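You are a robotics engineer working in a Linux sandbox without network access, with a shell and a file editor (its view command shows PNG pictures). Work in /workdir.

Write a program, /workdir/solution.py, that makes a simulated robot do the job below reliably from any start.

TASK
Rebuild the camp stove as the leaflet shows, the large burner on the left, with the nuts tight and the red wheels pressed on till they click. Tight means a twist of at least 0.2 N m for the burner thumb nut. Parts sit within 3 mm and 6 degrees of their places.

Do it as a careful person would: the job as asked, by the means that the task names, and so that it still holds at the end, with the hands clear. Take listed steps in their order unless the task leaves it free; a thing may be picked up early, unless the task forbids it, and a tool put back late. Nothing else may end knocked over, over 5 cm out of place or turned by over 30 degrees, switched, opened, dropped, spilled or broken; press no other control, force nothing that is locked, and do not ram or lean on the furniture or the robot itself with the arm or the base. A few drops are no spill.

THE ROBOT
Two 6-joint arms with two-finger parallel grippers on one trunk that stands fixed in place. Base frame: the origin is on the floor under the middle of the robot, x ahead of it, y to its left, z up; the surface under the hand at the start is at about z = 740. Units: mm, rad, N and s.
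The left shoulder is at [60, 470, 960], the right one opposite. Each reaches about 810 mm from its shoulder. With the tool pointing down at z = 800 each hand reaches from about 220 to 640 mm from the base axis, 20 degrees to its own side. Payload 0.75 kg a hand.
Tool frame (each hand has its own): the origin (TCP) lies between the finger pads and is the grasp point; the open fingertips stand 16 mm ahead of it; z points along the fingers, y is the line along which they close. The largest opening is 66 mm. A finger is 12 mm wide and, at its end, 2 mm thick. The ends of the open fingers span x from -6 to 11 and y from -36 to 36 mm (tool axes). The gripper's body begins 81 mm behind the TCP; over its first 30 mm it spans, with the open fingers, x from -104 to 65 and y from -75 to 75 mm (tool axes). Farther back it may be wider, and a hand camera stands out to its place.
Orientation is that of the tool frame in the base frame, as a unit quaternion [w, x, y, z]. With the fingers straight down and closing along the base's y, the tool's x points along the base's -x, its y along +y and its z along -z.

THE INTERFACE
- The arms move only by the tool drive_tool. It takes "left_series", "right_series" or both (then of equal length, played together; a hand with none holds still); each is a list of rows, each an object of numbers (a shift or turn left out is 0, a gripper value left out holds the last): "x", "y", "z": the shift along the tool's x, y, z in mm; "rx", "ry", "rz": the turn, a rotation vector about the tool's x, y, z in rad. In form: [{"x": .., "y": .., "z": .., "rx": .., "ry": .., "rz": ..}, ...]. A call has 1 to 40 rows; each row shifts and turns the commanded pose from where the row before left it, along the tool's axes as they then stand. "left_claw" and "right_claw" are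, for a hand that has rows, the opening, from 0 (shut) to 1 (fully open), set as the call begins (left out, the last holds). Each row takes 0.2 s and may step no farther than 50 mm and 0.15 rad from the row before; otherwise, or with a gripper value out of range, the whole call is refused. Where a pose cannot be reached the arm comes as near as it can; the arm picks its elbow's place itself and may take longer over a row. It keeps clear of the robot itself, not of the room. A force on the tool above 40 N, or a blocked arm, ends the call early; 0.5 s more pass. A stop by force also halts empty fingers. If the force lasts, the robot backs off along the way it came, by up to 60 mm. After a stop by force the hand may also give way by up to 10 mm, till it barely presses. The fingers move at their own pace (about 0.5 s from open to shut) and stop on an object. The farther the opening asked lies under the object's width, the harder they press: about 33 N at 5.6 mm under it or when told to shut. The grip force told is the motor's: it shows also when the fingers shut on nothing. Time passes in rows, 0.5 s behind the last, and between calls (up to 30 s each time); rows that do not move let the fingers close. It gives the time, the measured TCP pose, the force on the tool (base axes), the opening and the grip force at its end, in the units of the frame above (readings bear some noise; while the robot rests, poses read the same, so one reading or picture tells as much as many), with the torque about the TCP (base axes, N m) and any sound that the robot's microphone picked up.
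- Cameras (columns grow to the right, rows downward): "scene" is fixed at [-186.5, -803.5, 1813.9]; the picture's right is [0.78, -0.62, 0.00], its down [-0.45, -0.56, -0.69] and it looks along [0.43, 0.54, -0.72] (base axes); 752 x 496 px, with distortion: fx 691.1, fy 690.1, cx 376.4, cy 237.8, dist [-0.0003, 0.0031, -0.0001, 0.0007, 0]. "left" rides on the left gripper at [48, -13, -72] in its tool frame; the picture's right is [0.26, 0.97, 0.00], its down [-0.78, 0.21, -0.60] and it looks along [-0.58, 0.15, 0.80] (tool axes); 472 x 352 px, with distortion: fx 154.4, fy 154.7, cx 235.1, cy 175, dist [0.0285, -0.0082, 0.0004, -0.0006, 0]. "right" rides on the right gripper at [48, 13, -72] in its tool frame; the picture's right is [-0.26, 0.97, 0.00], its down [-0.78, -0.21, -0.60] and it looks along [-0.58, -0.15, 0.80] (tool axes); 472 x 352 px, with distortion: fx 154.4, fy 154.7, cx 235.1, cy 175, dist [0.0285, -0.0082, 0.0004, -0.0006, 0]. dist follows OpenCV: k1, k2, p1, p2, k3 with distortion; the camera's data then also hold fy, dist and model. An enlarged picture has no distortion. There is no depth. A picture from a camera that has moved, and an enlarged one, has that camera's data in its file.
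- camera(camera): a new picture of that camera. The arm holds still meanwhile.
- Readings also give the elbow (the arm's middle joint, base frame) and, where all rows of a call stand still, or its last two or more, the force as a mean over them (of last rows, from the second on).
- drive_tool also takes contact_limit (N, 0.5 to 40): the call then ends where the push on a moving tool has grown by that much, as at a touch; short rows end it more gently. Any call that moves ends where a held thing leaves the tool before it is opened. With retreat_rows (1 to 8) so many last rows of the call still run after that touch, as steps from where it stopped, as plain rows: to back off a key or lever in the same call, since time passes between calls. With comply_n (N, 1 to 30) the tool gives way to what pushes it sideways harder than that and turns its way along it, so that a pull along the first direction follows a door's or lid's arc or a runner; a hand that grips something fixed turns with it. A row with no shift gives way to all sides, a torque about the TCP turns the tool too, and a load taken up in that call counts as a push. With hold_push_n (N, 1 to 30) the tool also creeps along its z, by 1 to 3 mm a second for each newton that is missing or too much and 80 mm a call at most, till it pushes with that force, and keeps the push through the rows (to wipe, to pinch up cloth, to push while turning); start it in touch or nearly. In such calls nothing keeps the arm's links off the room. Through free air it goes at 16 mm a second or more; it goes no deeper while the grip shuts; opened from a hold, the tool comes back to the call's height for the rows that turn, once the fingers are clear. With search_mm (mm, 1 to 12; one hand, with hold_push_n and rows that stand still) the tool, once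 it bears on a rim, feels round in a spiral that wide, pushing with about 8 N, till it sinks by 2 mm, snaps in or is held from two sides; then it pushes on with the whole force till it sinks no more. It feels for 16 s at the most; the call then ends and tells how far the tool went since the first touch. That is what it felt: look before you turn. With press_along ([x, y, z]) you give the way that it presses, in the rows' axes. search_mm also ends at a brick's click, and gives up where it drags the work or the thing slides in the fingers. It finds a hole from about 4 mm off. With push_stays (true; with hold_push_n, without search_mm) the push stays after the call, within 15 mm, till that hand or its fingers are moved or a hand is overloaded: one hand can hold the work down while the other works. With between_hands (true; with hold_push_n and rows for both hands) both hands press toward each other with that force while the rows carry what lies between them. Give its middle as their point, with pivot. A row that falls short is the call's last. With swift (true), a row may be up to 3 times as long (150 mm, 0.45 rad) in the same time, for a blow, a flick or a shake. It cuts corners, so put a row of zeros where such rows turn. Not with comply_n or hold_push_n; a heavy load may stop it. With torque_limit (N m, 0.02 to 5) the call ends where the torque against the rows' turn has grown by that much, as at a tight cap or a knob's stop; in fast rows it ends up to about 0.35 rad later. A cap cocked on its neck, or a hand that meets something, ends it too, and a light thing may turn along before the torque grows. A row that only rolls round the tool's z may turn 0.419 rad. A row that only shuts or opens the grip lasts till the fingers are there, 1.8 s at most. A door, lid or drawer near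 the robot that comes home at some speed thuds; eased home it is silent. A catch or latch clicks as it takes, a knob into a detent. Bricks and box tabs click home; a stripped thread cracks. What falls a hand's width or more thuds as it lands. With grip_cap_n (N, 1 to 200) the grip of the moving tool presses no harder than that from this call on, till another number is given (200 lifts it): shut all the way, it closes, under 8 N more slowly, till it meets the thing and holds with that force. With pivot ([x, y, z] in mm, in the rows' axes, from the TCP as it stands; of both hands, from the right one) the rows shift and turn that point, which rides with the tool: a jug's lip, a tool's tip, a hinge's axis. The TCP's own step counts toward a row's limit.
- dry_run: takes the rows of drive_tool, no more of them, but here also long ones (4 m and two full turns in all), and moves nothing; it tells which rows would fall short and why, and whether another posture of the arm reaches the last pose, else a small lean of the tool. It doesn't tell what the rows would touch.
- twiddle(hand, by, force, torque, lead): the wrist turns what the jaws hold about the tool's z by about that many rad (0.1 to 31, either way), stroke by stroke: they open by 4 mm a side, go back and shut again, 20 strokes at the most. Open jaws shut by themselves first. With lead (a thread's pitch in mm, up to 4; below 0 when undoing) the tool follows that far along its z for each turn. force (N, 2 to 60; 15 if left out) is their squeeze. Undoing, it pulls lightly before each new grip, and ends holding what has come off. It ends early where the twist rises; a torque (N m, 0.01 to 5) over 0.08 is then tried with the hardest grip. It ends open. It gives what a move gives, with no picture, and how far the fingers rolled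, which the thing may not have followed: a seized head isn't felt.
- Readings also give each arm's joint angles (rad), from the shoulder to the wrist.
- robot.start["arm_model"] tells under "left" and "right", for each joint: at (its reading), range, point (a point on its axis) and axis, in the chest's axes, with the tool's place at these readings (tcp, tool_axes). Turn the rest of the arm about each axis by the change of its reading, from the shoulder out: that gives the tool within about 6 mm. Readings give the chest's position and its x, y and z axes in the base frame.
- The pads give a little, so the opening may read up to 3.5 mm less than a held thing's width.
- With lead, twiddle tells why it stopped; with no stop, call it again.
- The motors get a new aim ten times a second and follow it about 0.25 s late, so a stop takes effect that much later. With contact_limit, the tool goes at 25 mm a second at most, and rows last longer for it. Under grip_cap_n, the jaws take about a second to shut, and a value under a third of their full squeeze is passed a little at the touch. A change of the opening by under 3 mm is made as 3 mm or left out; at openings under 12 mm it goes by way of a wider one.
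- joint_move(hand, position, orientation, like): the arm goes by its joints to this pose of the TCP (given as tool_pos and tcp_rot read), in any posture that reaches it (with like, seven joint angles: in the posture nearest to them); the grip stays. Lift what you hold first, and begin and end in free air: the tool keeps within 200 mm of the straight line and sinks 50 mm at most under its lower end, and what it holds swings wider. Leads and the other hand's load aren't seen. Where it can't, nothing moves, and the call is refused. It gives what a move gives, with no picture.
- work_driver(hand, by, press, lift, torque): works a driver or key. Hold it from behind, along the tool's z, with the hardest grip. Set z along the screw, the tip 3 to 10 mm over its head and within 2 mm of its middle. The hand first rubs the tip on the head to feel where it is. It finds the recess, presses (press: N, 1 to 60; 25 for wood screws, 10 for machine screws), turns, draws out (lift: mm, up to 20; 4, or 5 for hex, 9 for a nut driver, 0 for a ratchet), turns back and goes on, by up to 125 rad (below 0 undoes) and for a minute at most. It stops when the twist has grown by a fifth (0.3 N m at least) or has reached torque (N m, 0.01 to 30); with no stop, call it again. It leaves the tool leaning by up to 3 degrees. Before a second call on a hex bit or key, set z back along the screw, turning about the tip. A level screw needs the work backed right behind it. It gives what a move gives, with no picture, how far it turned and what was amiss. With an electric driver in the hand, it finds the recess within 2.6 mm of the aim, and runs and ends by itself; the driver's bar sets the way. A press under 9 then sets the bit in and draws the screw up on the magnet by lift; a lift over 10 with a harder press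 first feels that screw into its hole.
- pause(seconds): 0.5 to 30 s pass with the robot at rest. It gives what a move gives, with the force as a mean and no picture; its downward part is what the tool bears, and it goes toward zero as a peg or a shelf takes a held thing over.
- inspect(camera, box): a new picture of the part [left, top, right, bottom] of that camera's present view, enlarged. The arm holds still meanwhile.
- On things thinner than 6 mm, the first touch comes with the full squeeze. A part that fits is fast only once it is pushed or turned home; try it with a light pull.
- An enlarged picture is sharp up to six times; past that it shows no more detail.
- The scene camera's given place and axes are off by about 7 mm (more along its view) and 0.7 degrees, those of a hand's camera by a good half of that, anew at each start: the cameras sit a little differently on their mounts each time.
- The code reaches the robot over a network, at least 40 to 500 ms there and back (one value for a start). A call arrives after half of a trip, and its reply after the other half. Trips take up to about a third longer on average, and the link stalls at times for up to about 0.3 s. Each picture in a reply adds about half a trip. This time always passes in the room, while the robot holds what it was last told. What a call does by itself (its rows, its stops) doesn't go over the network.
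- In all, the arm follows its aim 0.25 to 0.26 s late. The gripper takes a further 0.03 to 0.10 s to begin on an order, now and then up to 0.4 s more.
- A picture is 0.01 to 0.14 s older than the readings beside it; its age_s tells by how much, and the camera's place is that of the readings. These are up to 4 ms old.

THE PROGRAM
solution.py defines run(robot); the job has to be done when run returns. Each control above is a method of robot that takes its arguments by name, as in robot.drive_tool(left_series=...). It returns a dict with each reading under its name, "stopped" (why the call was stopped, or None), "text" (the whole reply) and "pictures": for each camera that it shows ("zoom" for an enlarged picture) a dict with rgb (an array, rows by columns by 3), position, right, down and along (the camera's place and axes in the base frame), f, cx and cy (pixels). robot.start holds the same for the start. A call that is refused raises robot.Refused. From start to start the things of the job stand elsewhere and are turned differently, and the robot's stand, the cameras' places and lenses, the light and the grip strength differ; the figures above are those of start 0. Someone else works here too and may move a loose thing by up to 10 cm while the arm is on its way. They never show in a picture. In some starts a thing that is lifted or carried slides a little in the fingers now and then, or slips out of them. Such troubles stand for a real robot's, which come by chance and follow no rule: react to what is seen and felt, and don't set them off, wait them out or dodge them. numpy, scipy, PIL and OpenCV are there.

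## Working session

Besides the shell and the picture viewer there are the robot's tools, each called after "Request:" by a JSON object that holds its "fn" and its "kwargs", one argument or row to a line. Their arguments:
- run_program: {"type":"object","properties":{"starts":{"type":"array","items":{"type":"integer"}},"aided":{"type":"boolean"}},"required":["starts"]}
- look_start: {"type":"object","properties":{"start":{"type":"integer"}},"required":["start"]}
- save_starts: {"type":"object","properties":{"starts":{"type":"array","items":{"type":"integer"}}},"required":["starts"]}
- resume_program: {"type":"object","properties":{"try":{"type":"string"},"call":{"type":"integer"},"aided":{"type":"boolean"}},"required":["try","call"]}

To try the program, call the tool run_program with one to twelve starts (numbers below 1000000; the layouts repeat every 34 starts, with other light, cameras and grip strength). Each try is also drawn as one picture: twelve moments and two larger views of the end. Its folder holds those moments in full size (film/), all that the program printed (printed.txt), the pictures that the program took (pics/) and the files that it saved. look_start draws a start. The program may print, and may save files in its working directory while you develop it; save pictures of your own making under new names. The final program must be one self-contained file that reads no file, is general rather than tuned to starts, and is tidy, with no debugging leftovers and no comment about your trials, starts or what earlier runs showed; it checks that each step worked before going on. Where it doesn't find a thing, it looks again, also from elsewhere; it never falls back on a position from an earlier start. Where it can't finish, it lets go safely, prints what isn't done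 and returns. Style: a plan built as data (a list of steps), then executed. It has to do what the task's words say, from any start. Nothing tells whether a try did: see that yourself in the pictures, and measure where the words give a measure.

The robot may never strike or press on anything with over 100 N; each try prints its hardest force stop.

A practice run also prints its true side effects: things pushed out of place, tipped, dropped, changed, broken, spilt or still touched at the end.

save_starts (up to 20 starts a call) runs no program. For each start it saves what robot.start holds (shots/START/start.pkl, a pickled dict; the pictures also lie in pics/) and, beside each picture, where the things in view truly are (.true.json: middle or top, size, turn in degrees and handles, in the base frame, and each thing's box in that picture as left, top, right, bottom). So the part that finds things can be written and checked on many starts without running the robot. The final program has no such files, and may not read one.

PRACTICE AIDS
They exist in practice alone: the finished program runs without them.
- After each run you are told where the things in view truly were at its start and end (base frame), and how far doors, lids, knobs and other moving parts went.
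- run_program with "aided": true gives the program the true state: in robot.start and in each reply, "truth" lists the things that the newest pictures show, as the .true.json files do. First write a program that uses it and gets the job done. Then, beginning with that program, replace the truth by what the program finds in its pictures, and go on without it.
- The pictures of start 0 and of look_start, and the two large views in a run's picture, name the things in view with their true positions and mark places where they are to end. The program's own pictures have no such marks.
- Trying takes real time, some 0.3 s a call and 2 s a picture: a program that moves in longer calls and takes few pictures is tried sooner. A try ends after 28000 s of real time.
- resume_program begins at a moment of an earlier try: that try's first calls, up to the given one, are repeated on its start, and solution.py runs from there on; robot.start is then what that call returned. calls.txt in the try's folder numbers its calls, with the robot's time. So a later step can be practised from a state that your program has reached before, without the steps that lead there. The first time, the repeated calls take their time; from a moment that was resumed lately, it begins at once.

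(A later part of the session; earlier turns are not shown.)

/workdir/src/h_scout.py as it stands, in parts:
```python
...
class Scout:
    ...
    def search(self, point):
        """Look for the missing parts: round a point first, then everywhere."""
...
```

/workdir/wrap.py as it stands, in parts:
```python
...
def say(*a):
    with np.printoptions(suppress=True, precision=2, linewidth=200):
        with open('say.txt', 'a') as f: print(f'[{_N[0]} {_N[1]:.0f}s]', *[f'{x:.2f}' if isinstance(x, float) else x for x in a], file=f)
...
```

Request:
{"fn": "run_program", "kwargs": {
  "starts": [1011,1012,1013,1014,1015,1016,1017,1018,1019,1020,1021,1022]
}}

```text
start 1011: the program ran to its end; ended at 1832 s after 994 calls; force stops 0; side effects: none; picture: runs/037_start1011/film.png
truly, at the start (base frame, mm): stove body middle [575.0, 102.0, 792.0], turned 179.0 degrees; large burner dish middle [710.0, 289.0, 754.0], turned 172.0 degrees; large ribbed ring middle [612.0, 291.0, 752.0], turned -91.0 degrees; large plain ring middle [396.0, 412.0, 749.0], turned 5.0 degrees; large ribbed ring middle [504.0, 393.0, 752.0], turned 23.0 degrees; large burner plate middle [398.0, 306.0, 751.0], turned -19.0 degrees; pan support middle [741.0, 489.0, 778.0], turned -62.0 degrees; small burner dish middle [696.0, -174.0, 754.0], turned 92.0 degrees; small ribbed ring middle [548.0, -160.0, 752.0], turned 131.0 degrees; small plain ring middle [464.0, -197.0, 752.0], turned 158.0 degrees; small ribbed ring middle [562.0, -255.0, 752.0], turned 149.0 degrees; small burner plate middle [387.0, -108.0, 749.0], turned 117.0 degrees; pan support middle [686.0, -305.0, 781.0], turned -13.0 degrees; burner thumb nut middle [579.0, 560.0, 746.0], turned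 0.0 degrees; gas control wheel middle [406.0, 513.0, 748.0], turned 11.0 degrees; burner thumb nut middle [513.0, -397.0, 746.0], turned -32.0 degrees
truly, at the end (base frame, mm): stove body middle [578.0, 99.0, 792.0], turned 178.0 degrees; large burner dish middle [657.0, 82.0, 799.0], turned 131.0 degrees; large ribbed ring middle [657.0, 82.0, 809.0], turned -68.0 degrees; large plain ring middle [657.0, 82.0, 817.0], turned 91.0 degrees; large burner plate middle [657.0, 81.0, 833.0], turned 69.0 degrees; pan support middle [658.0, 81.0, 821.0], turned -92.0 degrees; small burner dish middle [497.0, 87.0, 799.0], turned 137.0 degrees; small ribbed ring middle [498.0, 86.0, 809.0], turned 179.0 degrees; small plain ring middle [498.0, 87.0, 817.0], turned -152.0 degrees; small ribbed ring middle [497.0, 86.0, 825.0], turned -170.0 degrees; small burner plate middle [497.0, 87.0, 832.0], turned 74.0 degrees; pan support middle [497.0, 88.0, 821.0], turned -2.0 degrees; burner thumb nut middle [657.0, 82.0, 843.0], turned -158.0 degrees; gas control wheel middle [500.0, 177.0, 800.0], turned -75.0 degrees; burner thumb nut middle [497.0, 87.0, 842.0], turned 22.0 degrees; gas control wheel middle [660.0, 172.0, 800.0], turned -116.0 degrees
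fit the large dish as layer 1: the left arm stopped: stopped in row 4 (left hand): the held thing left the tool; the commanded pose is now the measured one
The stove is rebuilt.

start 1012: the program ran to its end; ended at 1698 s after 937 calls; force stops 0; side effects: none; picture: runs/037_start1012/film.png
truly, at the start (base frame, mm): stove body middle [434.0, -12.0, 792.0], turned -8.0 degrees; large burner dish middle [697.0, 228.0, 746.0], turned -77.0 degrees; large ribbed ring middle [436.0, 196.0, 752.0], turned -93.0 degrees; large plain ring middle [343.0, 300.0, 752.0], turned -37.0 degrees; large ribbed ring middle [427.0, 283.0, 752.0], turned -93.0 degrees; large burner plate middle [325.0, 174.0, 752.0], turned 157.0 degrees; pan support middle [604.0, 385.0, 778.0], turned 17.0 degrees; small burner dish middle [527.0, -325.0, 754.0], turned 78.0 degrees; small ribbed ring middle [416.0, -224.0, 752.0], turned 10.0 degrees; small plain ring middle [270.0, -423.0, 751.0], turned 14.0 degrees; small ribbed ring middle [416.0, -332.0, 752.0], turned -115.0 degrees; small burner plate middle [293.0, -216.0, 749.0], turned -130.0 degrees; pan support middle [540.0, -459.0, 780.0], turned -168.0 degrees; burner thumb nut middle [487.0, 448.0, 746.0], turned -140.0 degrees; gas control wheel middle [330.0, 432.0, 748.0], turned 64.0 degrees; burner thumb nut middle [422.0, -428.0, 754.0], turned -97.0 degrees
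truly, at the end (base frame, mm): stove body middle [433.0, -12.0, 792.0], turned -8.0 degrees; large burner dish middle [355.0, 14.0, 799.0], turned -144.0 degrees; large ribbed ring middle [356.0, 14.0, 809.0], turned -123.0 degrees; large plain ring middle [356.0, 14.0, 817.0], turned -79.0 degrees; large ribbed ring middle [356.0, 14.0, 825.0], turned -139.0 degrees; large burner plate middle [356.0, 14.0, 833.0], turned 133.0 degrees; pan support middle [356.0, 13.0, 821.0], turned -8.0 degrees; small burner dish middle [514.0, -8.0, 799.0], turned 153.0 degrees; small ribbed ring middle [514.0, -8.0, 809.0], turned 74.0 degrees; small plain ring middle [514.0, -8.0, 817.0], turned 154.0 degrees; small ribbed ring middle [515.0, -7.0, 825.0], turned -166.0 degrees; small burner plate middle [515.0, -7.0, 833.0], turned 160.0 degrees; pan support middle [515.0, -8.0, 821.0], turned -98.0 degrees; burner thumb nut middle [356.0, 14.0, 843.0], turned 150.0 degrees; gas control wheel middle [344.0, -75.0, 800.0], turned -132.0 degrees; burner thumb nut middle [515.0, -8.0, 843.0], turned -146.0 degrees
fit the small ribbed ring as layer 4: the small ribbed ring is not where it was
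screw the thumb nut tight on the small burner: the thumb nut is not where it was
The stove is rebuilt.

start 1013: the program ran to its end; ended at 1804 s after 1012 calls; force stops 0; side effects: none; picture: runs/037_start1013/film.png
truly, at the start (base frame, mm): stove body middle [515.0, -125.0, 792.0], turned -90.0 degrees; large burner dish middle [643.0, 275.0, 754.0], turned -171.0 degrees; large ribbed ring middle [440.0, 78.0, 752.0], turned 2.0 degrees; large plain ring middle [331.0, 41.0, 744.0], turned -24.0 degrees; large ribbed ring middle [515.0, 231.0, 752.0], turned -137.0 degrees; large burner plate middle [344.0, -72.0, 744.0], turned -68.0 degrees; pan support middle [373.0, 323.0, 778.0], turned 46.0 degrees; small burner dish middle [601.0, -363.0, 754.0], turned -89.0 degrees; small ribbed ring middle [501.0, -351.0, 752.0], turned -89.0 degrees; small plain ring middle [343.0, -242.0, 744.0], turned 9.0 degrees; small ribbed ring middle [496.0, -430.0, 752.0], turned -150.0 degrees; small burner plate middle [372.0, -308.0, 751.0], turned 89.0 degrees; pan support middle [593.0, -566.0, 780.0], turned 78.0 degrees; burner thumb nut middle [364.0, 129.0, 754.0], turned -3.0 degrees; gas control wheel middle [313.0, 128.0, 748.0], turned 75.0 degrees; burner thumb nut middle [466.0, -554.0, 754.0], turned 161.0 degrees
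truly, at the end (base frame, mm): stove body middle [517.0, -123.0, 792.0], turned -90.0 degrees; large burner dish middle [533.0, -44.0, 799.0], turned -166.0 degrees; large ribbed ring middle [532.0, -43.0, 809.0], turned 37.0 degrees; large plain ring middle [533.0, -43.0, 817.0], turned -44.0 degrees; large ribbed ring middle [532.0, -43.0, 825.0], turned 137.0 degrees; large burner plate middle [532.0, -44.0, 833.0], turned -47.0 degrees; pan support middle [532.0, -44.0, 821.0], turned 89.0 degrees; small burner dish middle [531.0, -203.0, 799.0], turned -73.0 degrees; small ribbed ring middle [531.0, -203.0, 809.0], turned -81.0 degrees; small plain ring middle [532.0, -203.0, 817.0], turned 101.0 degrees; small ribbed ring middle [532.0, -202.0, 825.0], turned -136.0 degrees; small burner plate middle [532.0, -202.0, 833.0], turned -22.0 degrees; pan support middle [532.0, -203.0, 821.0], turned 180.0 degrees; burner thumb nut middle [533.0, -43.0, 843.0], turned -77.0 degrees; gas control wheel middle [443.0, -42.0, 800.0], turned 56.0 degrees; burner thumb nut middle [531.0, -203.0, 843.0], turned -163.0 degrees
fit the small ribbed ring as layer 2: the fingers missed the small ribbed ring
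fit the small ribbed ring as layer 4: the small ribbed ring is not where it was
screw the thumb nut tight on the large burner: the right arm stopped: stopped in row 4 (right hand): the held thing left the tool; the commanded pose is now the measured one
The stove is rebuilt.

start 1014: the program ran to its end; ended at 1624 s after 894 calls; force stops 0; side effects: none; picture: runs/037_start1014/film.png
truly, at the start (base frame, mm): stove body middle [465.0, -25.0, 792.0], turned -90.0 degrees; large burner dish middle [629.0, 53.0, 746.0], turned 3.0 degrees; large ribbed ring middle [503.0, 224.0, 752.0], turned -84.0 degrees; large plain ring middle [385.0, 350.0, 752.0], turned 49.0 degrees; large ribbed ring middle [481.0, 310.0, 752.0], turned -84.0 degrees; large burner plate middle [358.0, 194.0, 751.0], turned -5.0 degrees; pan support middle [693.0, 273.0, 778.0], turned 0.0 degrees; small burner dish middle [630.0, -148.0, 746.0], turned -174.0 degrees; small ribbed ring middle [382.0, -231.0, 752.0], turned 23.0 degrees; small plain ring middle [673.0, -384.0, 744.0], turned -12.0 degrees; small ribbed ring middle [424.0, -301.0, 752.0], turned 82.0 degrees; small burner plate middle [288.0, -215.0, 750.0], turned -91.0 degrees; pan support middle [514.0, -470.0, 780.0], turned -1.0 degrees; burner thumb nut middle [504.0, 387.0, 754.0], turned 50.0 degrees; gas control wheel middle [297.0, 338.0, 748.0], turned 123.0 degrees; burner thumb nut middle [327.0, -494.0, 746.0], turned 70.0 degrees
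truly, at the end (base frame, mm): stove body middle [464.0, -23.0, 792.0], turned -90.0 degrees; large burner dish middle [478.0, 57.0, 799.0], turned -32.0 degrees; large ribbed ring middle [478.0, 57.0, 809.0], turned -108.0 degrees; large plain ring middle [478.0, 57.0, 817.0], turned 88.0 degrees; large burner plate middle [478.0, 57.0, 833.0], turned 88.0 degrees; pan support middle [479.0, 55.0, 821.0], turned 0.0 degrees; small burner dish middle [478.0, -103.0, 799.0], turned -162.0 degrees; small ribbed ring middle [478.0, -103.0, 825.0], turned -2.0 degrees; small plain ring middle [478.0, -103.0, 817.0], turned 24.0 degrees; small ribbed ring middle [478.0, -103.0, 809.0], turned 94.0 degrees; small burner plate middle [478.0, -103.0, 833.0], turned 118.0 degrees; pan support middle [479.0, -104.0, 821.0], turned 90.0 degrees; burner thumb nut middle [478.0, 57.0, 843.0], turned -20.0 degrees; gas control wheel middle [388.0, 56.0, 800.0], turned -135.0 degrees; burner thumb nut middle [479.0, -103.0, 843.0], turned -70.0 degrees; gas control wheel middle [389.0, -104.0, 800.0], turned 54.0 degrees
fit the large ribbed ring as layer 4: the fingers missed the large ribbed ring
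fit the large ribbed ring as layer 4: the large ribbed ring is not where it was
The stove is rebuilt.

start 1015: the program ran to its end; ended at 1974 s after 1105 calls; force stops 0; side effects: none; picture: runs/037_start1015/film.png
truly, at the start (base frame, mm): stove body middle [513.0, -11.0, 792.0], turned 0.0 degrees; large burner dish middle [564.0, 272.0, 754.0], turned -8.0 degrees; large ribbed ring middle [438.0, 250.0, 752.0], turned -90.0 degrees; large plain ring middle [424.0, 150.0, 744.0], turned 0.0 degrees; large ribbed ring middle [425.0, 337.0, 752.0], turned -90.0 degrees; large burner plate middle [300.0, 197.0, 750.0], turned -163.0 degrees; pan support middle [607.0, 429.0, 779.0], turned -149.0 degrees; small burner dish middle [566.0, -186.0, 754.0], turned 107.0 degrees; small ribbed ring middle [438.0, -200.0, 752.0], turned -90.0 degrees; small plain ring middle [429.0, -395.0, 752.0], turned -32.0 degrees; small ribbed ring middle [413.0, -310.0, 752.0], turned -177.0 degrees; small burner plate middle [348.0, -281.0, 752.0], turned -28.0 degrees; pan support middle [569.0, -416.0, 779.0], turned 115.0 degrees; burner thumb nut middle [414.0, 477.0, 746.0], turned -2.0 degrees; gas control wheel middle [268.0, 397.0, 748.0], turned 159.0 degrees; burner thumb nut middle [464.0, -458.0, 746.0], turned 43.0 degrees
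truly, at the end (base frame, mm): stove body middle [511.0, -20.0, 792.0], turned 0.0 degrees; large burner dish middle [431.0, -5.0, 799.0], turned -36.0 degrees; large ribbed ring middle [431.0, -5.0, 809.0], turned -118.0 degrees; large plain ring middle [432.0, -6.0, 817.0], turned -9.0 degrees; large ribbed ring middle [431.0, -5.0, 825.0], turned 179.0 degrees; large burner plate middle [431.0, -6.0, 833.0], turned -146.0 degrees; pan support middle [592.0, -7.0, 821.0], turned 90.0 degrees; small burner dish middle [591.0, -5.0, 799.0], turned 76.0 degrees; small ribbed ring middle [591.0, -5.0, 809.0], turned -154.0 degrees; small plain ring middle [591.0, -5.0, 817.0], turned -88.0 degrees; small ribbed ring middle [591.0, -5.0, 825.0], turned 104.0 degrees; small burner plate middle [590.0, -5.0, 833.0], turned -155.0 degrees; pan support middle [432.0, -5.0, 821.0], turned 180.0 degrees; burner thumb nut middle [591.0, -5.0, 842.0], turned -161.0 degrees; gas control wheel middle [591.0, -95.0, 800.0], turned 58.0 degrees; burner thumb nut middle [431.0, -5.0, 843.0], turned 1.0 degrees
fit the large ribbed ring as layer 2: the fingers missed the large ribbed ring
fit the large ribbed ring as layer 2: the large ribbed ring is not where it was
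set a pan support round the large burner: the left arm stopped: stopped in row 4 (left hand): the held thing left the tool; the commanded pose is now the measured one
The stove is rebuilt.

start 1016: the program ran to its end; ended at 1670 s after 865 calls; force stops 0; side effects: none; picture: runs/037_start1016/film.png
truly, at the start (base frame, mm): stove body middle [507.0, -167.0, 792.0], turned -5.0 degrees; large burner dish middle [669.0, 85.0, 752.0], turned -164.0 degrees; large ribbed ring middle [498.0, 116.0, 752.0], turned -84.0 degrees; large plain ring middle [509.0, 9.0, 744.0], turned -78.0 degrees; large ribbed ring middle [476.0, 201.0, 752.0], turned -84.0 degrees; large burner plate middle [329.0, 311.0, 751.0], turned 93.0 degrees; pan support middle [634.0, 269.0, 781.0], turned -91.0 degrees; small burner dish middle [588.0, -363.0, 754.0], turned -90.0 degrees; small ribbed ring middle [426.0, -375.0, 752.0], turned 89.0 degrees; small plain ring middle [331.0, -579.0, 744.0], turned 142.0 degrees; small ribbed ring middle [475.0, -437.0, 752.0], turned -90.0 degrees; small burner plate middle [337.0, -331.0, 750.0], turned 101.0 degrees; pan support middle [614.0, -509.0, 781.0], turned 50.0 degrees; burner thumb nut middle [467.0, 329.0, 752.0], turned -178.0 degrees; gas control wheel middle [398.0, 186.0, 756.0], turned 146.0 degrees; burner thumb nut middle [423.0, -435.0, 754.0], turned -153.0 degrees
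truly, at the end (base frame, mm): stove body middle [503.0, -170.0, 792.0], turned -5.0 degrees; large burner dish middle [425.0, -149.0, 799.0], turned -157.0 degrees; large ribbed ring middle [424.0, -149.0, 809.0], turned -152.0 degrees; large plain ring middle [424.0, -148.0, 817.0], turned -136.0 degrees; large ribbed ring middle [424.0, -148.0, 825.0], turned -168.0 degrees; large burner plate middle [424.0, -149.0, 833.0], turned -28.0 degrees; pan support middle [426.0, -148.0, 821.0], turned 176.0 degrees; small burner dish middle [583.0, -162.0, 799.0], turned -111.0 degrees; small ribbed ring middle [583.0, -162.0, 809.0], turned 44.0 degrees; small plain ring middle [583.0, -162.0, 817.0], turned 107.0 degrees; small ribbed ring middle [583.0, -162.0, 825.0], turned -17.0 degrees; small burner plate middle [583.0, -162.0, 833.0], turned -32.0 degrees; pan support middle [584.0, -163.0, 821.0], turned 86.0 degrees; burner thumb nut middle [424.0, -149.0, 843.0], turned -22.0 degrees; gas control wheel middle [417.0, -239.0, 800.0], turned 112.0 degrees; burner thumb nut middle [584.0, -162.0, 843.0], turned -124.0 degrees
fit the small dish as layer 1: the fingers missed the small dish
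fit the small dish as layer 1: the small dish is not where it was
The stove is rebuilt.

start 1017: the program ran to its end; ended at 1969 s after 1078 calls; force stops 0; side effects: none; picture: runs/037_start1017/film.png
truly, at the start (base frame, mm): stove body middle [518.0, -12.0, 792.0], turned -165.0 degrees; large burner dish middle [669.0, 215.0, 753.0], turned -73.0 degrees; large ribbed ring middle [498.0, 189.0, 752.0], turned -91.0 degrees; large plain ring middle [426.0, 308.0, 752.0], turned 91.0 degrees; large ribbed ring middle [512.0, 312.0, 752.0], turned -132.0 degrees; large burner plate middle [402.0, 191.0, 752.0], turned -91.0 degrees; pan support middle [686.0, 369.0, 778.0], turned -122.0 degrees; small burner dish middle [642.0, -231.0, 754.0], turned -112.0 degrees; small ribbed ring middle [508.0, -243.0, 752.0], turned -89.0 degrees; small plain ring middle [323.0, -395.0, 744.0], turned -7.0 degrees; small ribbed ring middle [457.0, -348.0, 752.0], turned -12.0 degrees; small burner plate middle [369.0, -209.0, 752.0], turned 108.0 degrees; pan support middle [703.0, -378.0, 778.0], turned 132.0 degrees; burner thumb nut middle [563.0, 455.0, 746.0], turned 110.0 degrees; gas control wheel middle [451.0, 447.0, 748.0], turned -137.0 degrees; burner thumb nut middle [566.0, -486.0, 746.0], turned 165.0 degrees
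truly, at the end (base frame, mm): stove body middle [520.0, -7.0, 792.0], turned -165.0 degrees; large burner dish middle [601.0, -1.0, 799.0], turned -100.0 degrees; large ribbed ring middle [601.0, -1.0, 809.0], turned -45.0 degrees; large plain ring middle [601.0, -1.0, 817.0], turned 136.0 degrees; large ribbed ring middle [601.0, 0.0, 825.0], turned -115.0 degrees; large burner plate middle [602.0, 0.0, 833.0], turned -53.0 degrees; pan support middle [602.0, -1.0, 821.0], turned -165.0 degrees; small burner dish middle [447.0, -43.0, 799.0], turned -91.0 degrees; small ribbed ring middle [447.0, -43.0, 809.0], turned -76.0 degrees; small plain ring middle [447.0, -43.0, 817.0], turned 142.0 degrees; small ribbed ring middle [447.0, -43.0, 825.0], turned -8.0 degrees; small burner plate middle [447.0, -43.0, 833.0], turned 166.0 degrees; pan support middle [447.0, -42.0, 821.0], turned -165.0 degrees; burner thumb nut middle [601.0, -1.0, 843.0], turned 93.0 degrees; gas control wheel middle [577.0, 86.0, 800.0], turned -111.0 degrees; burner thumb nut middle [446.0, -43.0, 843.0], turned -176.0 degrees
set a pan support round the large burner: the pan support is not where it was
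The stove is rebuilt.

start 1018: the program ran to its end; ended at 1643 s after 845 calls; force stops 0; side effects: none; picture: runs/037_start1018/film.png
truly, at the start (base frame, mm): stove body middle [465.0, -25.0, 792.0], turned -90.0 degrees; large burner dish middle [538.0, 213.0, 754.0], turned -90.0 degrees; large ribbed ring middle [394.0, 201.0, 752.0], turned 102.0 degrees; large plain ring middle [452.0, 372.0, 752.0], turned 100.0 degrees; large ribbed ring middle [425.0, 287.0, 752.0], turned -90.0 degrees; large burner plate middle [299.0, 172.0, 752.0], turned -105.0 degrees; pan support middle [588.0, 352.0, 781.0], turned -129.0 degrees; small burner dish middle [655.0, -119.0, 746.0], turned 151.0 degrees; small ribbed ring middle [478.0, -256.0, 752.0], turned -175.0 degrees; small plain ring middle [316.0, -146.0, 744.0], turned -85.0 degrees; small ribbed ring middle [393.0, -284.0, 752.0], turned -108.0 degrees; small burner plate middle [303.0, 72.0, 744.0], turned -3.0 degrees; pan support middle [506.0, -434.0, 781.0], turned -5.0 degrees; burner thumb nut middle [468.0, 451.0, 746.0], turned -127.0 degrees; gas control wheel middle [290.0, 379.0, 755.0], turned -103.0 degrees; burner thumb nut middle [386.0, -463.0, 751.0], turned -2.0 degrees
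truly, at the end (base frame, mm): stove body middle [466.0, -24.0, 792.0], turned -89.0 degrees; large burner dish middle [479.0, 57.0, 799.0], turned -105.0 degrees; large ribbed ring middle [480.0, 56.0, 809.0], turned 114.0 degrees; large plain ring middle [480.0, 56.0, 817.0], turned 113.0 degrees; large ribbed ring middle [479.0, 57.0, 825.0], turned -168.0 degrees; large burner plate middle [479.0, 57.0, 833.0], turned -49.0 degrees; pan support middle [481.0, 55.0, 821.0], turned -179.0 degrees; small burner dish middle [483.0, -104.0, 799.0], turned -158.0 degrees; small ribbed ring middle [482.0, -103.0, 825.0], turned -179.0 degrees; small plain ring middle [483.0, -104.0, 817.0], turned -69.0 degrees; small ribbed ring middle [483.0, -103.0, 809.0], turned -102.0 degrees; small burner plate middle [482.0, -104.0, 833.0], turned -19.0 degrees; pan support middle [484.0, -104.0, 821.0], turned 1.0 degrees; burner thumb nut middle [480.0, 56.0, 843.0], turned -172.0 degrees; gas control wheel middle [393.0, -105.0, 800.0], turned 31.0 degrees; burner thumb nut middle [483.0, -104.0, 842.0], turned 92.0 degrees
fit the small dish as layer 1: the small dish is not where it was
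fit the large ribbed ring as layer 4: the left arm stopped: stopped in row 4 (left hand): the held thing left the tool; the commanded pose is now the measured one
The stove is rebuilt.

start 1019: the program ran to its end; ended at 1918 s after 1128 calls; force stops 0; side effects: none; picture: runs/037_start1019/film.png
truly, at the start (base frame, mm): stove body middle [456.0, -12.0, 792.0], turned 176.0 degrees; large burner dish middle [595.0, 210.0, 753.0], turned -45.0 degrees; large ribbed ring middle [465.0, 254.0, 752.0], turned -89.0 degrees; large plain ring middle [470.0, 158.0, 744.0], turned -109.0 degrees; large ribbed ring middle [450.0, 341.0, 752.0], turned -89.0 degrees; large burner plate middle [326.0, 298.0, 752.0], turned 61.0 degrees; pan support middle [581.0, 415.0, 781.0], turned 26.0 degrees; small burner dish middle [535.0, -197.0, 754.0], turned -90.0 degrees; small ribbed ring middle [435.0, -184.0, 752.0], turned -90.0 degrees; small plain ring middle [283.0, -391.0, 749.0], turned 94.0 degrees; small ribbed ring middle [422.0, -271.0, 752.0], turned -90.0 degrees; small burner plate middle [421.0, -376.0, 752.0], turned -167.0 degrees; pan support middle [600.0, -394.0, 778.0], turned 122.0 degrees; burner thumb nut middle [341.0, 501.0, 746.0], turned -45.0 degrees; gas control wheel middle [311.0, 429.0, 754.0], turned -41.0 degrees; burner thumb nut middle [368.0, -289.0, 754.0], turned -90.0 degrees
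truly, at the end (base frame, mm): stove body middle [457.0, -12.0, 792.0], turned 175.0 degrees; large burner dish middle [536.0, -35.0, 799.0], turned -21.0 degrees; large ribbed ring middle [536.0, -33.0, 809.0], turned -74.0 degrees; large plain ring middle [535.0, -33.0, 817.0], turned -98.0 degrees; large ribbed ring middle [535.0, -33.0, 825.0], turned -96.0 degrees; large burner plate middle [536.0, -33.0, 833.0], turned 86.0 degrees; pan support middle [377.0, -21.0, 821.0], turned -5.0 degrees; small burner dish middle [377.0, -19.0, 799.0], turned -72.0 degrees; small ribbed ring middle [377.0, -19.0, 825.0], turned -98.0 degrees; small plain ring middle [377.0, -19.0, 817.0], turned 37.0 degrees; small ribbed ring middle [377.0, -19.0, 809.0], turned -79.0 degrees; small burner plate middle [377.0, -19.0, 833.0], turned 156.0 degrees; pan support middle [536.0, -33.0, 821.0], turned 175.0 degrees; burner thumb nut middle [376.0, -19.0, 843.0], turned -17.0 degrees; gas control wheel middle [385.0, 70.0, 800.0], turned -2.0 degrees; burner thumb nut middle [536.0, -34.0, 843.0], turned -68.0 degrees
press a red wheel on for the large burner: the red wheel needs another grasp
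The stove is rebuilt.

start 1020: the program ran to its end; ended at 1526 s after 855 calls; force stops 0; side effects: none; picture: runs/037_start1020/film.png
truly, at the start (base frame, mm): stove body middle [448.0, 68.0, 792.0], turned -89.0 degrees; large burner dish middle [588.0, 309.0, 754.0], turned -85.0 degrees; large ribbed ring middle [455.0, 282.0, 752.0], turned 72.0 degrees; large plain ring middle [295.0, 115.0, 744.0], turned 5.0 degrees; large ribbed ring middle [435.0, 390.0, 752.0], turned -95.0 degrees; large burner plate middle [296.0, 349.0, 751.0], turned -150.0 degrees; pan support middle [617.0, 507.0, 778.0], turned 84.0 degrees; small burner dish middle [629.0, -64.0, 746.0], turned 120.0 degrees; small ribbed ring middle [397.0, -161.0, 752.0], turned -149.0 degrees; small plain ring middle [298.0, -2.0, 744.0], turned 169.0 degrees; small ribbed ring middle [445.0, -262.0, 752.0], turned 88.0 degrees; small burner plate middle [277.0, -378.0, 744.0], turned -149.0 degrees; pan support middle [615.0, -315.0, 779.0], turned 153.0 degrees; burner thumb nut middle [407.0, 461.0, 754.0], turned -52.0 degrees; gas control wheel middle [359.0, 530.0, 753.0], turned 15.0 degrees; burner thumb nut middle [491.0, -390.0, 746.0], turned -100.0 degrees
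truly, at the end (base frame, mm): stove body middle [448.0, 66.0, 792.0], turned -89.0 degrees; large burner dish middle [461.0, 147.0, 799.0], turned -108.0 degrees; large ribbed ring middle [461.0, 147.0, 825.0], turned 74.0 degrees; large plain ring middle [462.0, 146.0, 817.0], turned -37.0 degrees; large ribbed ring middle [462.0, 146.0, 809.0], turned -129.0 degrees; large burner plate middle [462.0, 146.0, 833.0], turned 137.0 degrees; pan support middle [462.0, 147.0, 821.0], turned 1.0 degrees; small burner dish middle [464.0, -13.0, 799.0], turned 103.0 degrees; small ribbed ring middle [463.0, -14.0, 809.0], turned 162.0 degrees; small plain ring middle [464.0, -13.0, 817.0], turned 101.0 degrees; small ribbed ring middle [464.0, -14.0, 825.0], turned 133.0 degrees; small burner plate middle [464.0, -14.0, 833.0], turned -39.0 degrees; pan support middle [465.0, -13.0, 821.0], turned -179.0 degrees; burner thumb nut middle [462.0, 146.0, 843.0], turned -116.0 degrees; gas control wheel middle [372.0, 145.0, 800.0], turned -110.0 degrees; burner thumb nut middle [464.0, -14.0, 843.0], turned -165.0 degrees
screw the thumb nut tight on the small burner: the right arm stopped: stopped in row 4 (right hand): the held thing left the tool; the commanded pose is now the measured one
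The stove is rebuilt.

start 1021: the program ran to its end; ended at 1584 s after 876 calls; force stops 0; side effects: none; picture: runs/037_start1021/film.png
truly, at the start (base frame, mm): stove body middle [450.0, -122.0, 792.0], turned 180.0 degrees; large burner dish middle [580.0, 145.0, 754.0], turned -7.0 degrees; large ribbed ring middle [468.0, 102.0, 752.0], turned -155.0 degrees; large plain ring middle [353.0, 201.0, 752.0], turned 86.0 degrees; large ribbed ring middle [426.0, 217.0, 752.0], turned -90.0 degrees; large burner plate middle [284.0, 122.0, 750.0], turned -21.0 degrees; pan support middle [538.0, 277.0, 781.0], turned -90.0 degrees; small burner dish middle [534.0, -381.0, 754.0], turned 26.0 degrees; small ribbed ring middle [422.0, -286.0, 752.0], turned -118.0 degrees; small plain ring middle [293.0, -569.0, 744.0], turned -94.0 degrees; small ribbed ring middle [404.0, -464.0, 752.0], turned 174.0 degrees; small burner plate middle [439.0, -584.0, 744.0], turned -85.0 degrees; pan support middle [573.0, -521.0, 779.0], turned 98.0 degrees; burner thumb nut middle [442.0, 293.0, 754.0], turned -66.0 degrees; gas control wheel middle [304.0, 324.0, 756.0], turned -72.0 degrees; burner thumb nut middle [351.0, -588.0, 746.0], turned 43.0 degrees
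truly, at the end (base frame, mm): stove body middle [447.0, -126.0, 792.0], turned -179.0 degrees; large burner dish middle [527.0, -140.0, 799.0], turned -48.0 degrees; large ribbed ring middle [528.0, -140.0, 809.0], turned 149.0 degrees; large plain ring middle [527.0, -140.0, 817.0], turned -6.0 degrees; large ribbed ring middle [527.0, -140.0, 825.0], turned -162.0 degrees; large burner plate middle [527.0, -140.0, 833.0], turned -33.0 degrees; pan support middle [368.0, -144.0, 821.0], turned -179.0 degrees; small burner dish middle [368.0, -143.0, 799.0], turned 63.0 degrees; small ribbed ring middle [368.0, -142.0, 809.0], turned -100.0 degrees; small plain ring middle [368.0, -142.0, 817.0], turned -35.0 degrees; small ribbed ring middle [368.0, -143.0, 825.0], turned -157.0 degrees; small burner plate middle [368.0, -143.0, 833.0], turned -42.0 degrees; pan support middle [528.0, -139.0, 821.0], turned -179.0 degrees; burner thumb nut middle [368.0, -142.0, 843.0], turned 170.0 degrees; gas control wheel middle [526.0, -50.0, 800.0], turned -167.0 degrees; burner thumb nut middle [528.0, -140.0, 843.0], turned 147.0 degrees
fit the large plain ring as layer 3: the left arm stopped: stopped in row 1 (left hand): the held thing left the tool; the commanded pose is now the measured one
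fit the large plain ring as layer 3: the right arm stopped: stopped in row 4 (right hand): the held thing left the tool; the commanded pose is now the measured one
The stove is rebuilt.

start 1022: the program ran to its end; ended at 1382 s after 762 calls; force stops 0; side effects: none; picture: runs/037_start1022/film.png
truly, at the start (base frame, mm): stove body middle [463.0, 20.0, 792.0], turned -92.0 degrees; large burner dish middle [606.0, 283.0, 754.0], turned 170.0 degrees; large ribbed ring middle [392.0, 266.0, 752.0], turned 171.0 degrees; large plain ring middle [306.0, 314.0, 751.0], turned -93.0 degrees; large ribbed ring middle [424.0, 360.0, 752.0], turned -176.0 degrees; large burner plate middle [299.0, 215.0, 744.0], turned -96.0 degrees; pan support middle [628.0, 425.0, 779.0], turned -69.0 degrees; small burner dish middle [637.0, -216.0, 751.0], turned -99.0 degrees; small ribbed ring middle [472.0, -223.0, 752.0], turned 159.0 degrees; small plain ring middle [292.0, -102.0, 744.0], turned -18.0 degrees; small ribbed ring middle [442.0, -298.0, 752.0], turned 21.0 degrees; small burner plate middle [536.0, -202.0, 752.0], turned 22.0 degrees; pan support middle [613.0, -357.0, 781.0], turned -35.0 degrees; burner thumb nut middle [487.0, 450.0, 754.0], turned 149.0 degrees; gas control wheel middle [343.0, 407.0, 756.0], turned -86.0 degrees; burner thumb nut middle [453.0, -429.0, 754.0], turned -11.0 degrees
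truly, at the end (base frame, mm): stove body middle [465.0, 22.0, 792.0], turned -90.0 degrees; large burner dish middle [481.0, 102.0, 799.0], turned 145.0 degrees; large ribbed ring middle [480.0, 102.0, 809.0], turned 157.0 degrees; large plain ring middle [481.0, 102.0, 817.0], turned 35.0 degrees; large ribbed ring middle [480.0, 103.0, 825.0], turned 142.0 degrees; large burner plate middle [481.0, 102.0, 833.0], turned -85.0 degrees; pan support middle [481.0, 103.0, 821.0], turned -90.0 degrees; small burner dish middle [481.0, -57.0, 799.0], turned -77.0 degrees; small ribbed ring middle [480.0, -58.0, 809.0], turned 166.0 degrees; small plain ring middle [481.0, -58.0, 817.0], turned 50.0 degrees; small ribbed ring middle [481.0, -58.0, 825.0], turned 0.0 degrees; small burner plate middle [481.0, -57.0, 833.0], turned 17.0 degrees; pan support middle [481.0, -57.0, 821.0], turned 0.0 degrees; burner thumb nut middle [480.0, 102.0, 843.0], turned 85.0 degrees; gas control wheel middle [390.0, 102.0, 800.0], turned -101.0 degrees; burner thumb nut middle [480.0, -58.0, 843.0], turned -56.0 degrees
The stove is rebuilt.
```

```bash
cd /workdir && for s in 1013 1014 1015 1016; do echo == $s; grep -B4 -A1 "fingers missed" runs/037_start$s/say.txt | grep -v "way cost" | cut -c1-150; grep -A14 "not where it was" runs/037_start$s/say.txt | grep "  part " | head -2 | cut -c1-120; done; python3 - <<'E'
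import glob,re
import numpy as np
np.set_printoptions(suppress=True,precision=2,linewidth=200)
S={}
for f in sorted(glob.glob('runs/03[67]_start*/say.txt')):
    for l in open(f):
        m=re.search(r'on seat (pan support|red wheel) (\d\.\d\d) \[(.*)\]',l)
        if m and float(m[2])>0.38: S.setdefault(m[1],[]).append([float(x) for x in m[3].split()])
for k,v in S.items():
    v=np.array(v);print(k,len(v),'lateral',np.sort(np.hypot(v[:,0],v[:,1]))[-14:],'median',np.median(np.hypot(v[:,0],v[:,1])),'yaw',np.sort(abs(v[:,5]))[-4:])
E
cat runs/037_start*/say.txt | grep HEARD | sed 's/.*HEARD//' | sort | uniq -c; grep -h "tight after" runs/037_start*/say.txt | awk '{print $5,$6}' | paste - - - - - - - -
```

```text
== 1013
[172 324s] fetch small ribbed ring right Grasp 0.00 [ 487.6  -463.02  752.52] direct
[175 335s]   close look small ribbed ring 0.71 [ 488.41 -462.52  752.8 ] [0.81 0.49 0.28] 0.27
[178 341s]   down [0.79 0.04 0.05] [ 1.7 -0.7  4.2]
[179 342s]   gripped 0.00 40 [ 0.59  0.06 -1.25]
[179 342s] TROUBLE the fingers missed the small ribbed ring
[186 353s]   refound stove 0.84 1343 [ 0.27 -0.07 -0.25 -0.12 -0.1  -0.09]
[288 544s]   part small ribbed ring [ 430.18 -471.12  751.03] 2.64 0.82
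== 1014
[217 389s] fetch large ribbed ring left Grasp 0.15 [497.64 313.38 753.32] direct
[220 399s]   close look large ribbed ring 0.74 [498.05 313.4  753.23] [ 0.4   0.02 -0.09] 0.24
[223 404s]   down [ 0.51 -0.4   0.65] [ 1.4 -0.7  4. ]
[224 406s]   gripped 0.00 54 [ 0.11 -0.41  0.36]
[224 406s] TROUBLE the fingers missed the large ribbed ring
[232 422s]   refound stove 0.81 1320 [ 0.4   0.07  0.41  0.   -0.07 -0.  ]
[252 476s]   part large ribbed ring [438.11 288.1  754.23] 0.85 0.78
== 1015
[114 210s] fetch large ribbed ring left Grasp 0.15 [435.07 243.71 752.05] direct
[117 222s]   close look large ribbed ring 0.64 [435.08 243.66 753.27] [ 0.01 -0.05  1.22] 0.20
[120 227s]   down [-1.07  0.73 -0.64] [-1.8  1.6  3.4]
[121 229s]   gripped 0.00 54 [-0.92 -0.08 -1.27]
[121 229s] TROUBLE the fingers missed the large ribbed ring
[129 244s]   refound stove 0.81 1054 [-0.1   0.32  0.27 -0.03 -0.01 -0.01]
[151 297s]   part large ribbed ring [512.33 252.09 749.29] 9.12 0.36
[153 304s]   part large ribbed ring [519.67 255.89 752.92] 1.84 0.56
== 1016
[92 184s]   close look small dish 0.72 [ 586.   -352.96  754.3 ] [ 0.34  0.58 -0.15] 1.60
[96 190s]   down [ 0.42 -0.91  2.14] [2.5 1.2 3.5]
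[97 192s]   down [ 0.2  -1.34 -0.36] [0.5 0.4 3.3]
[98 193s]   gripped 0.00 33.20 [-0.13 -1.81 -0.87]
[98 193s] TROUBLE the fingers missed the small dish
[105 203s]   refound stove 0.86 1050 [-0.11 -0.15 -0.24 -0.16  0.07 -0.05]
[122 238s]   part small dish [ 512.65 -347.18  754.77] 0.95 0.84
pan support 96 lateral [1.92 1.93 1.93 1.94 1.94 1.95 1.96 1.98 2.04 2.08 2.1  2.14 2.19 2.22] median 1.571830041779192 yaw [0.6  0.63 0.63 0.73]
red wheel 96 lateral [0.91 0.93 0.93 0.94 0.94 0.97 0.98 0.99 1.02 1.13 1.13 1.24 1.54 1.75] median 0.5877752899531972 yaw [0.35 0.56 0.58 0.81]
     24  snap
40.98 -0.42	40.26 -0.35	40.80 -0.45	40.50 -2.94	43.44 -4.29	40.14 -5.20	40.92 -2.50	38.22 -0.92
41.22 0.50	42.84 -3.16	39.00 0.98	37.86 -0.44	40.74 -1.85	40.14 -1.84	39.12 0.98	39.42 -3.59
51.30 0.94	40.26 -3.07	40.38 0.04	39.96 -1.76	38.64 -2.55	38.88 -1.05	38.34 -2.02	38.64 0.11
```

```bash
cd /workdir && python3 build.py final && wc solution.py && grep -n "say(\|_KEEP\|#dev\|open(\|pickle\|truth" solution.py; awk 'length>120' solution.py | wc -l; python3 -m pyflakes solution.py 2>/dev/null | head; grep -n -i "start [0-9]\|trial\|earlier run\|run 0" solution.py
```

```text
1968 lines
  1968  12291 101162 solution.py
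0
```

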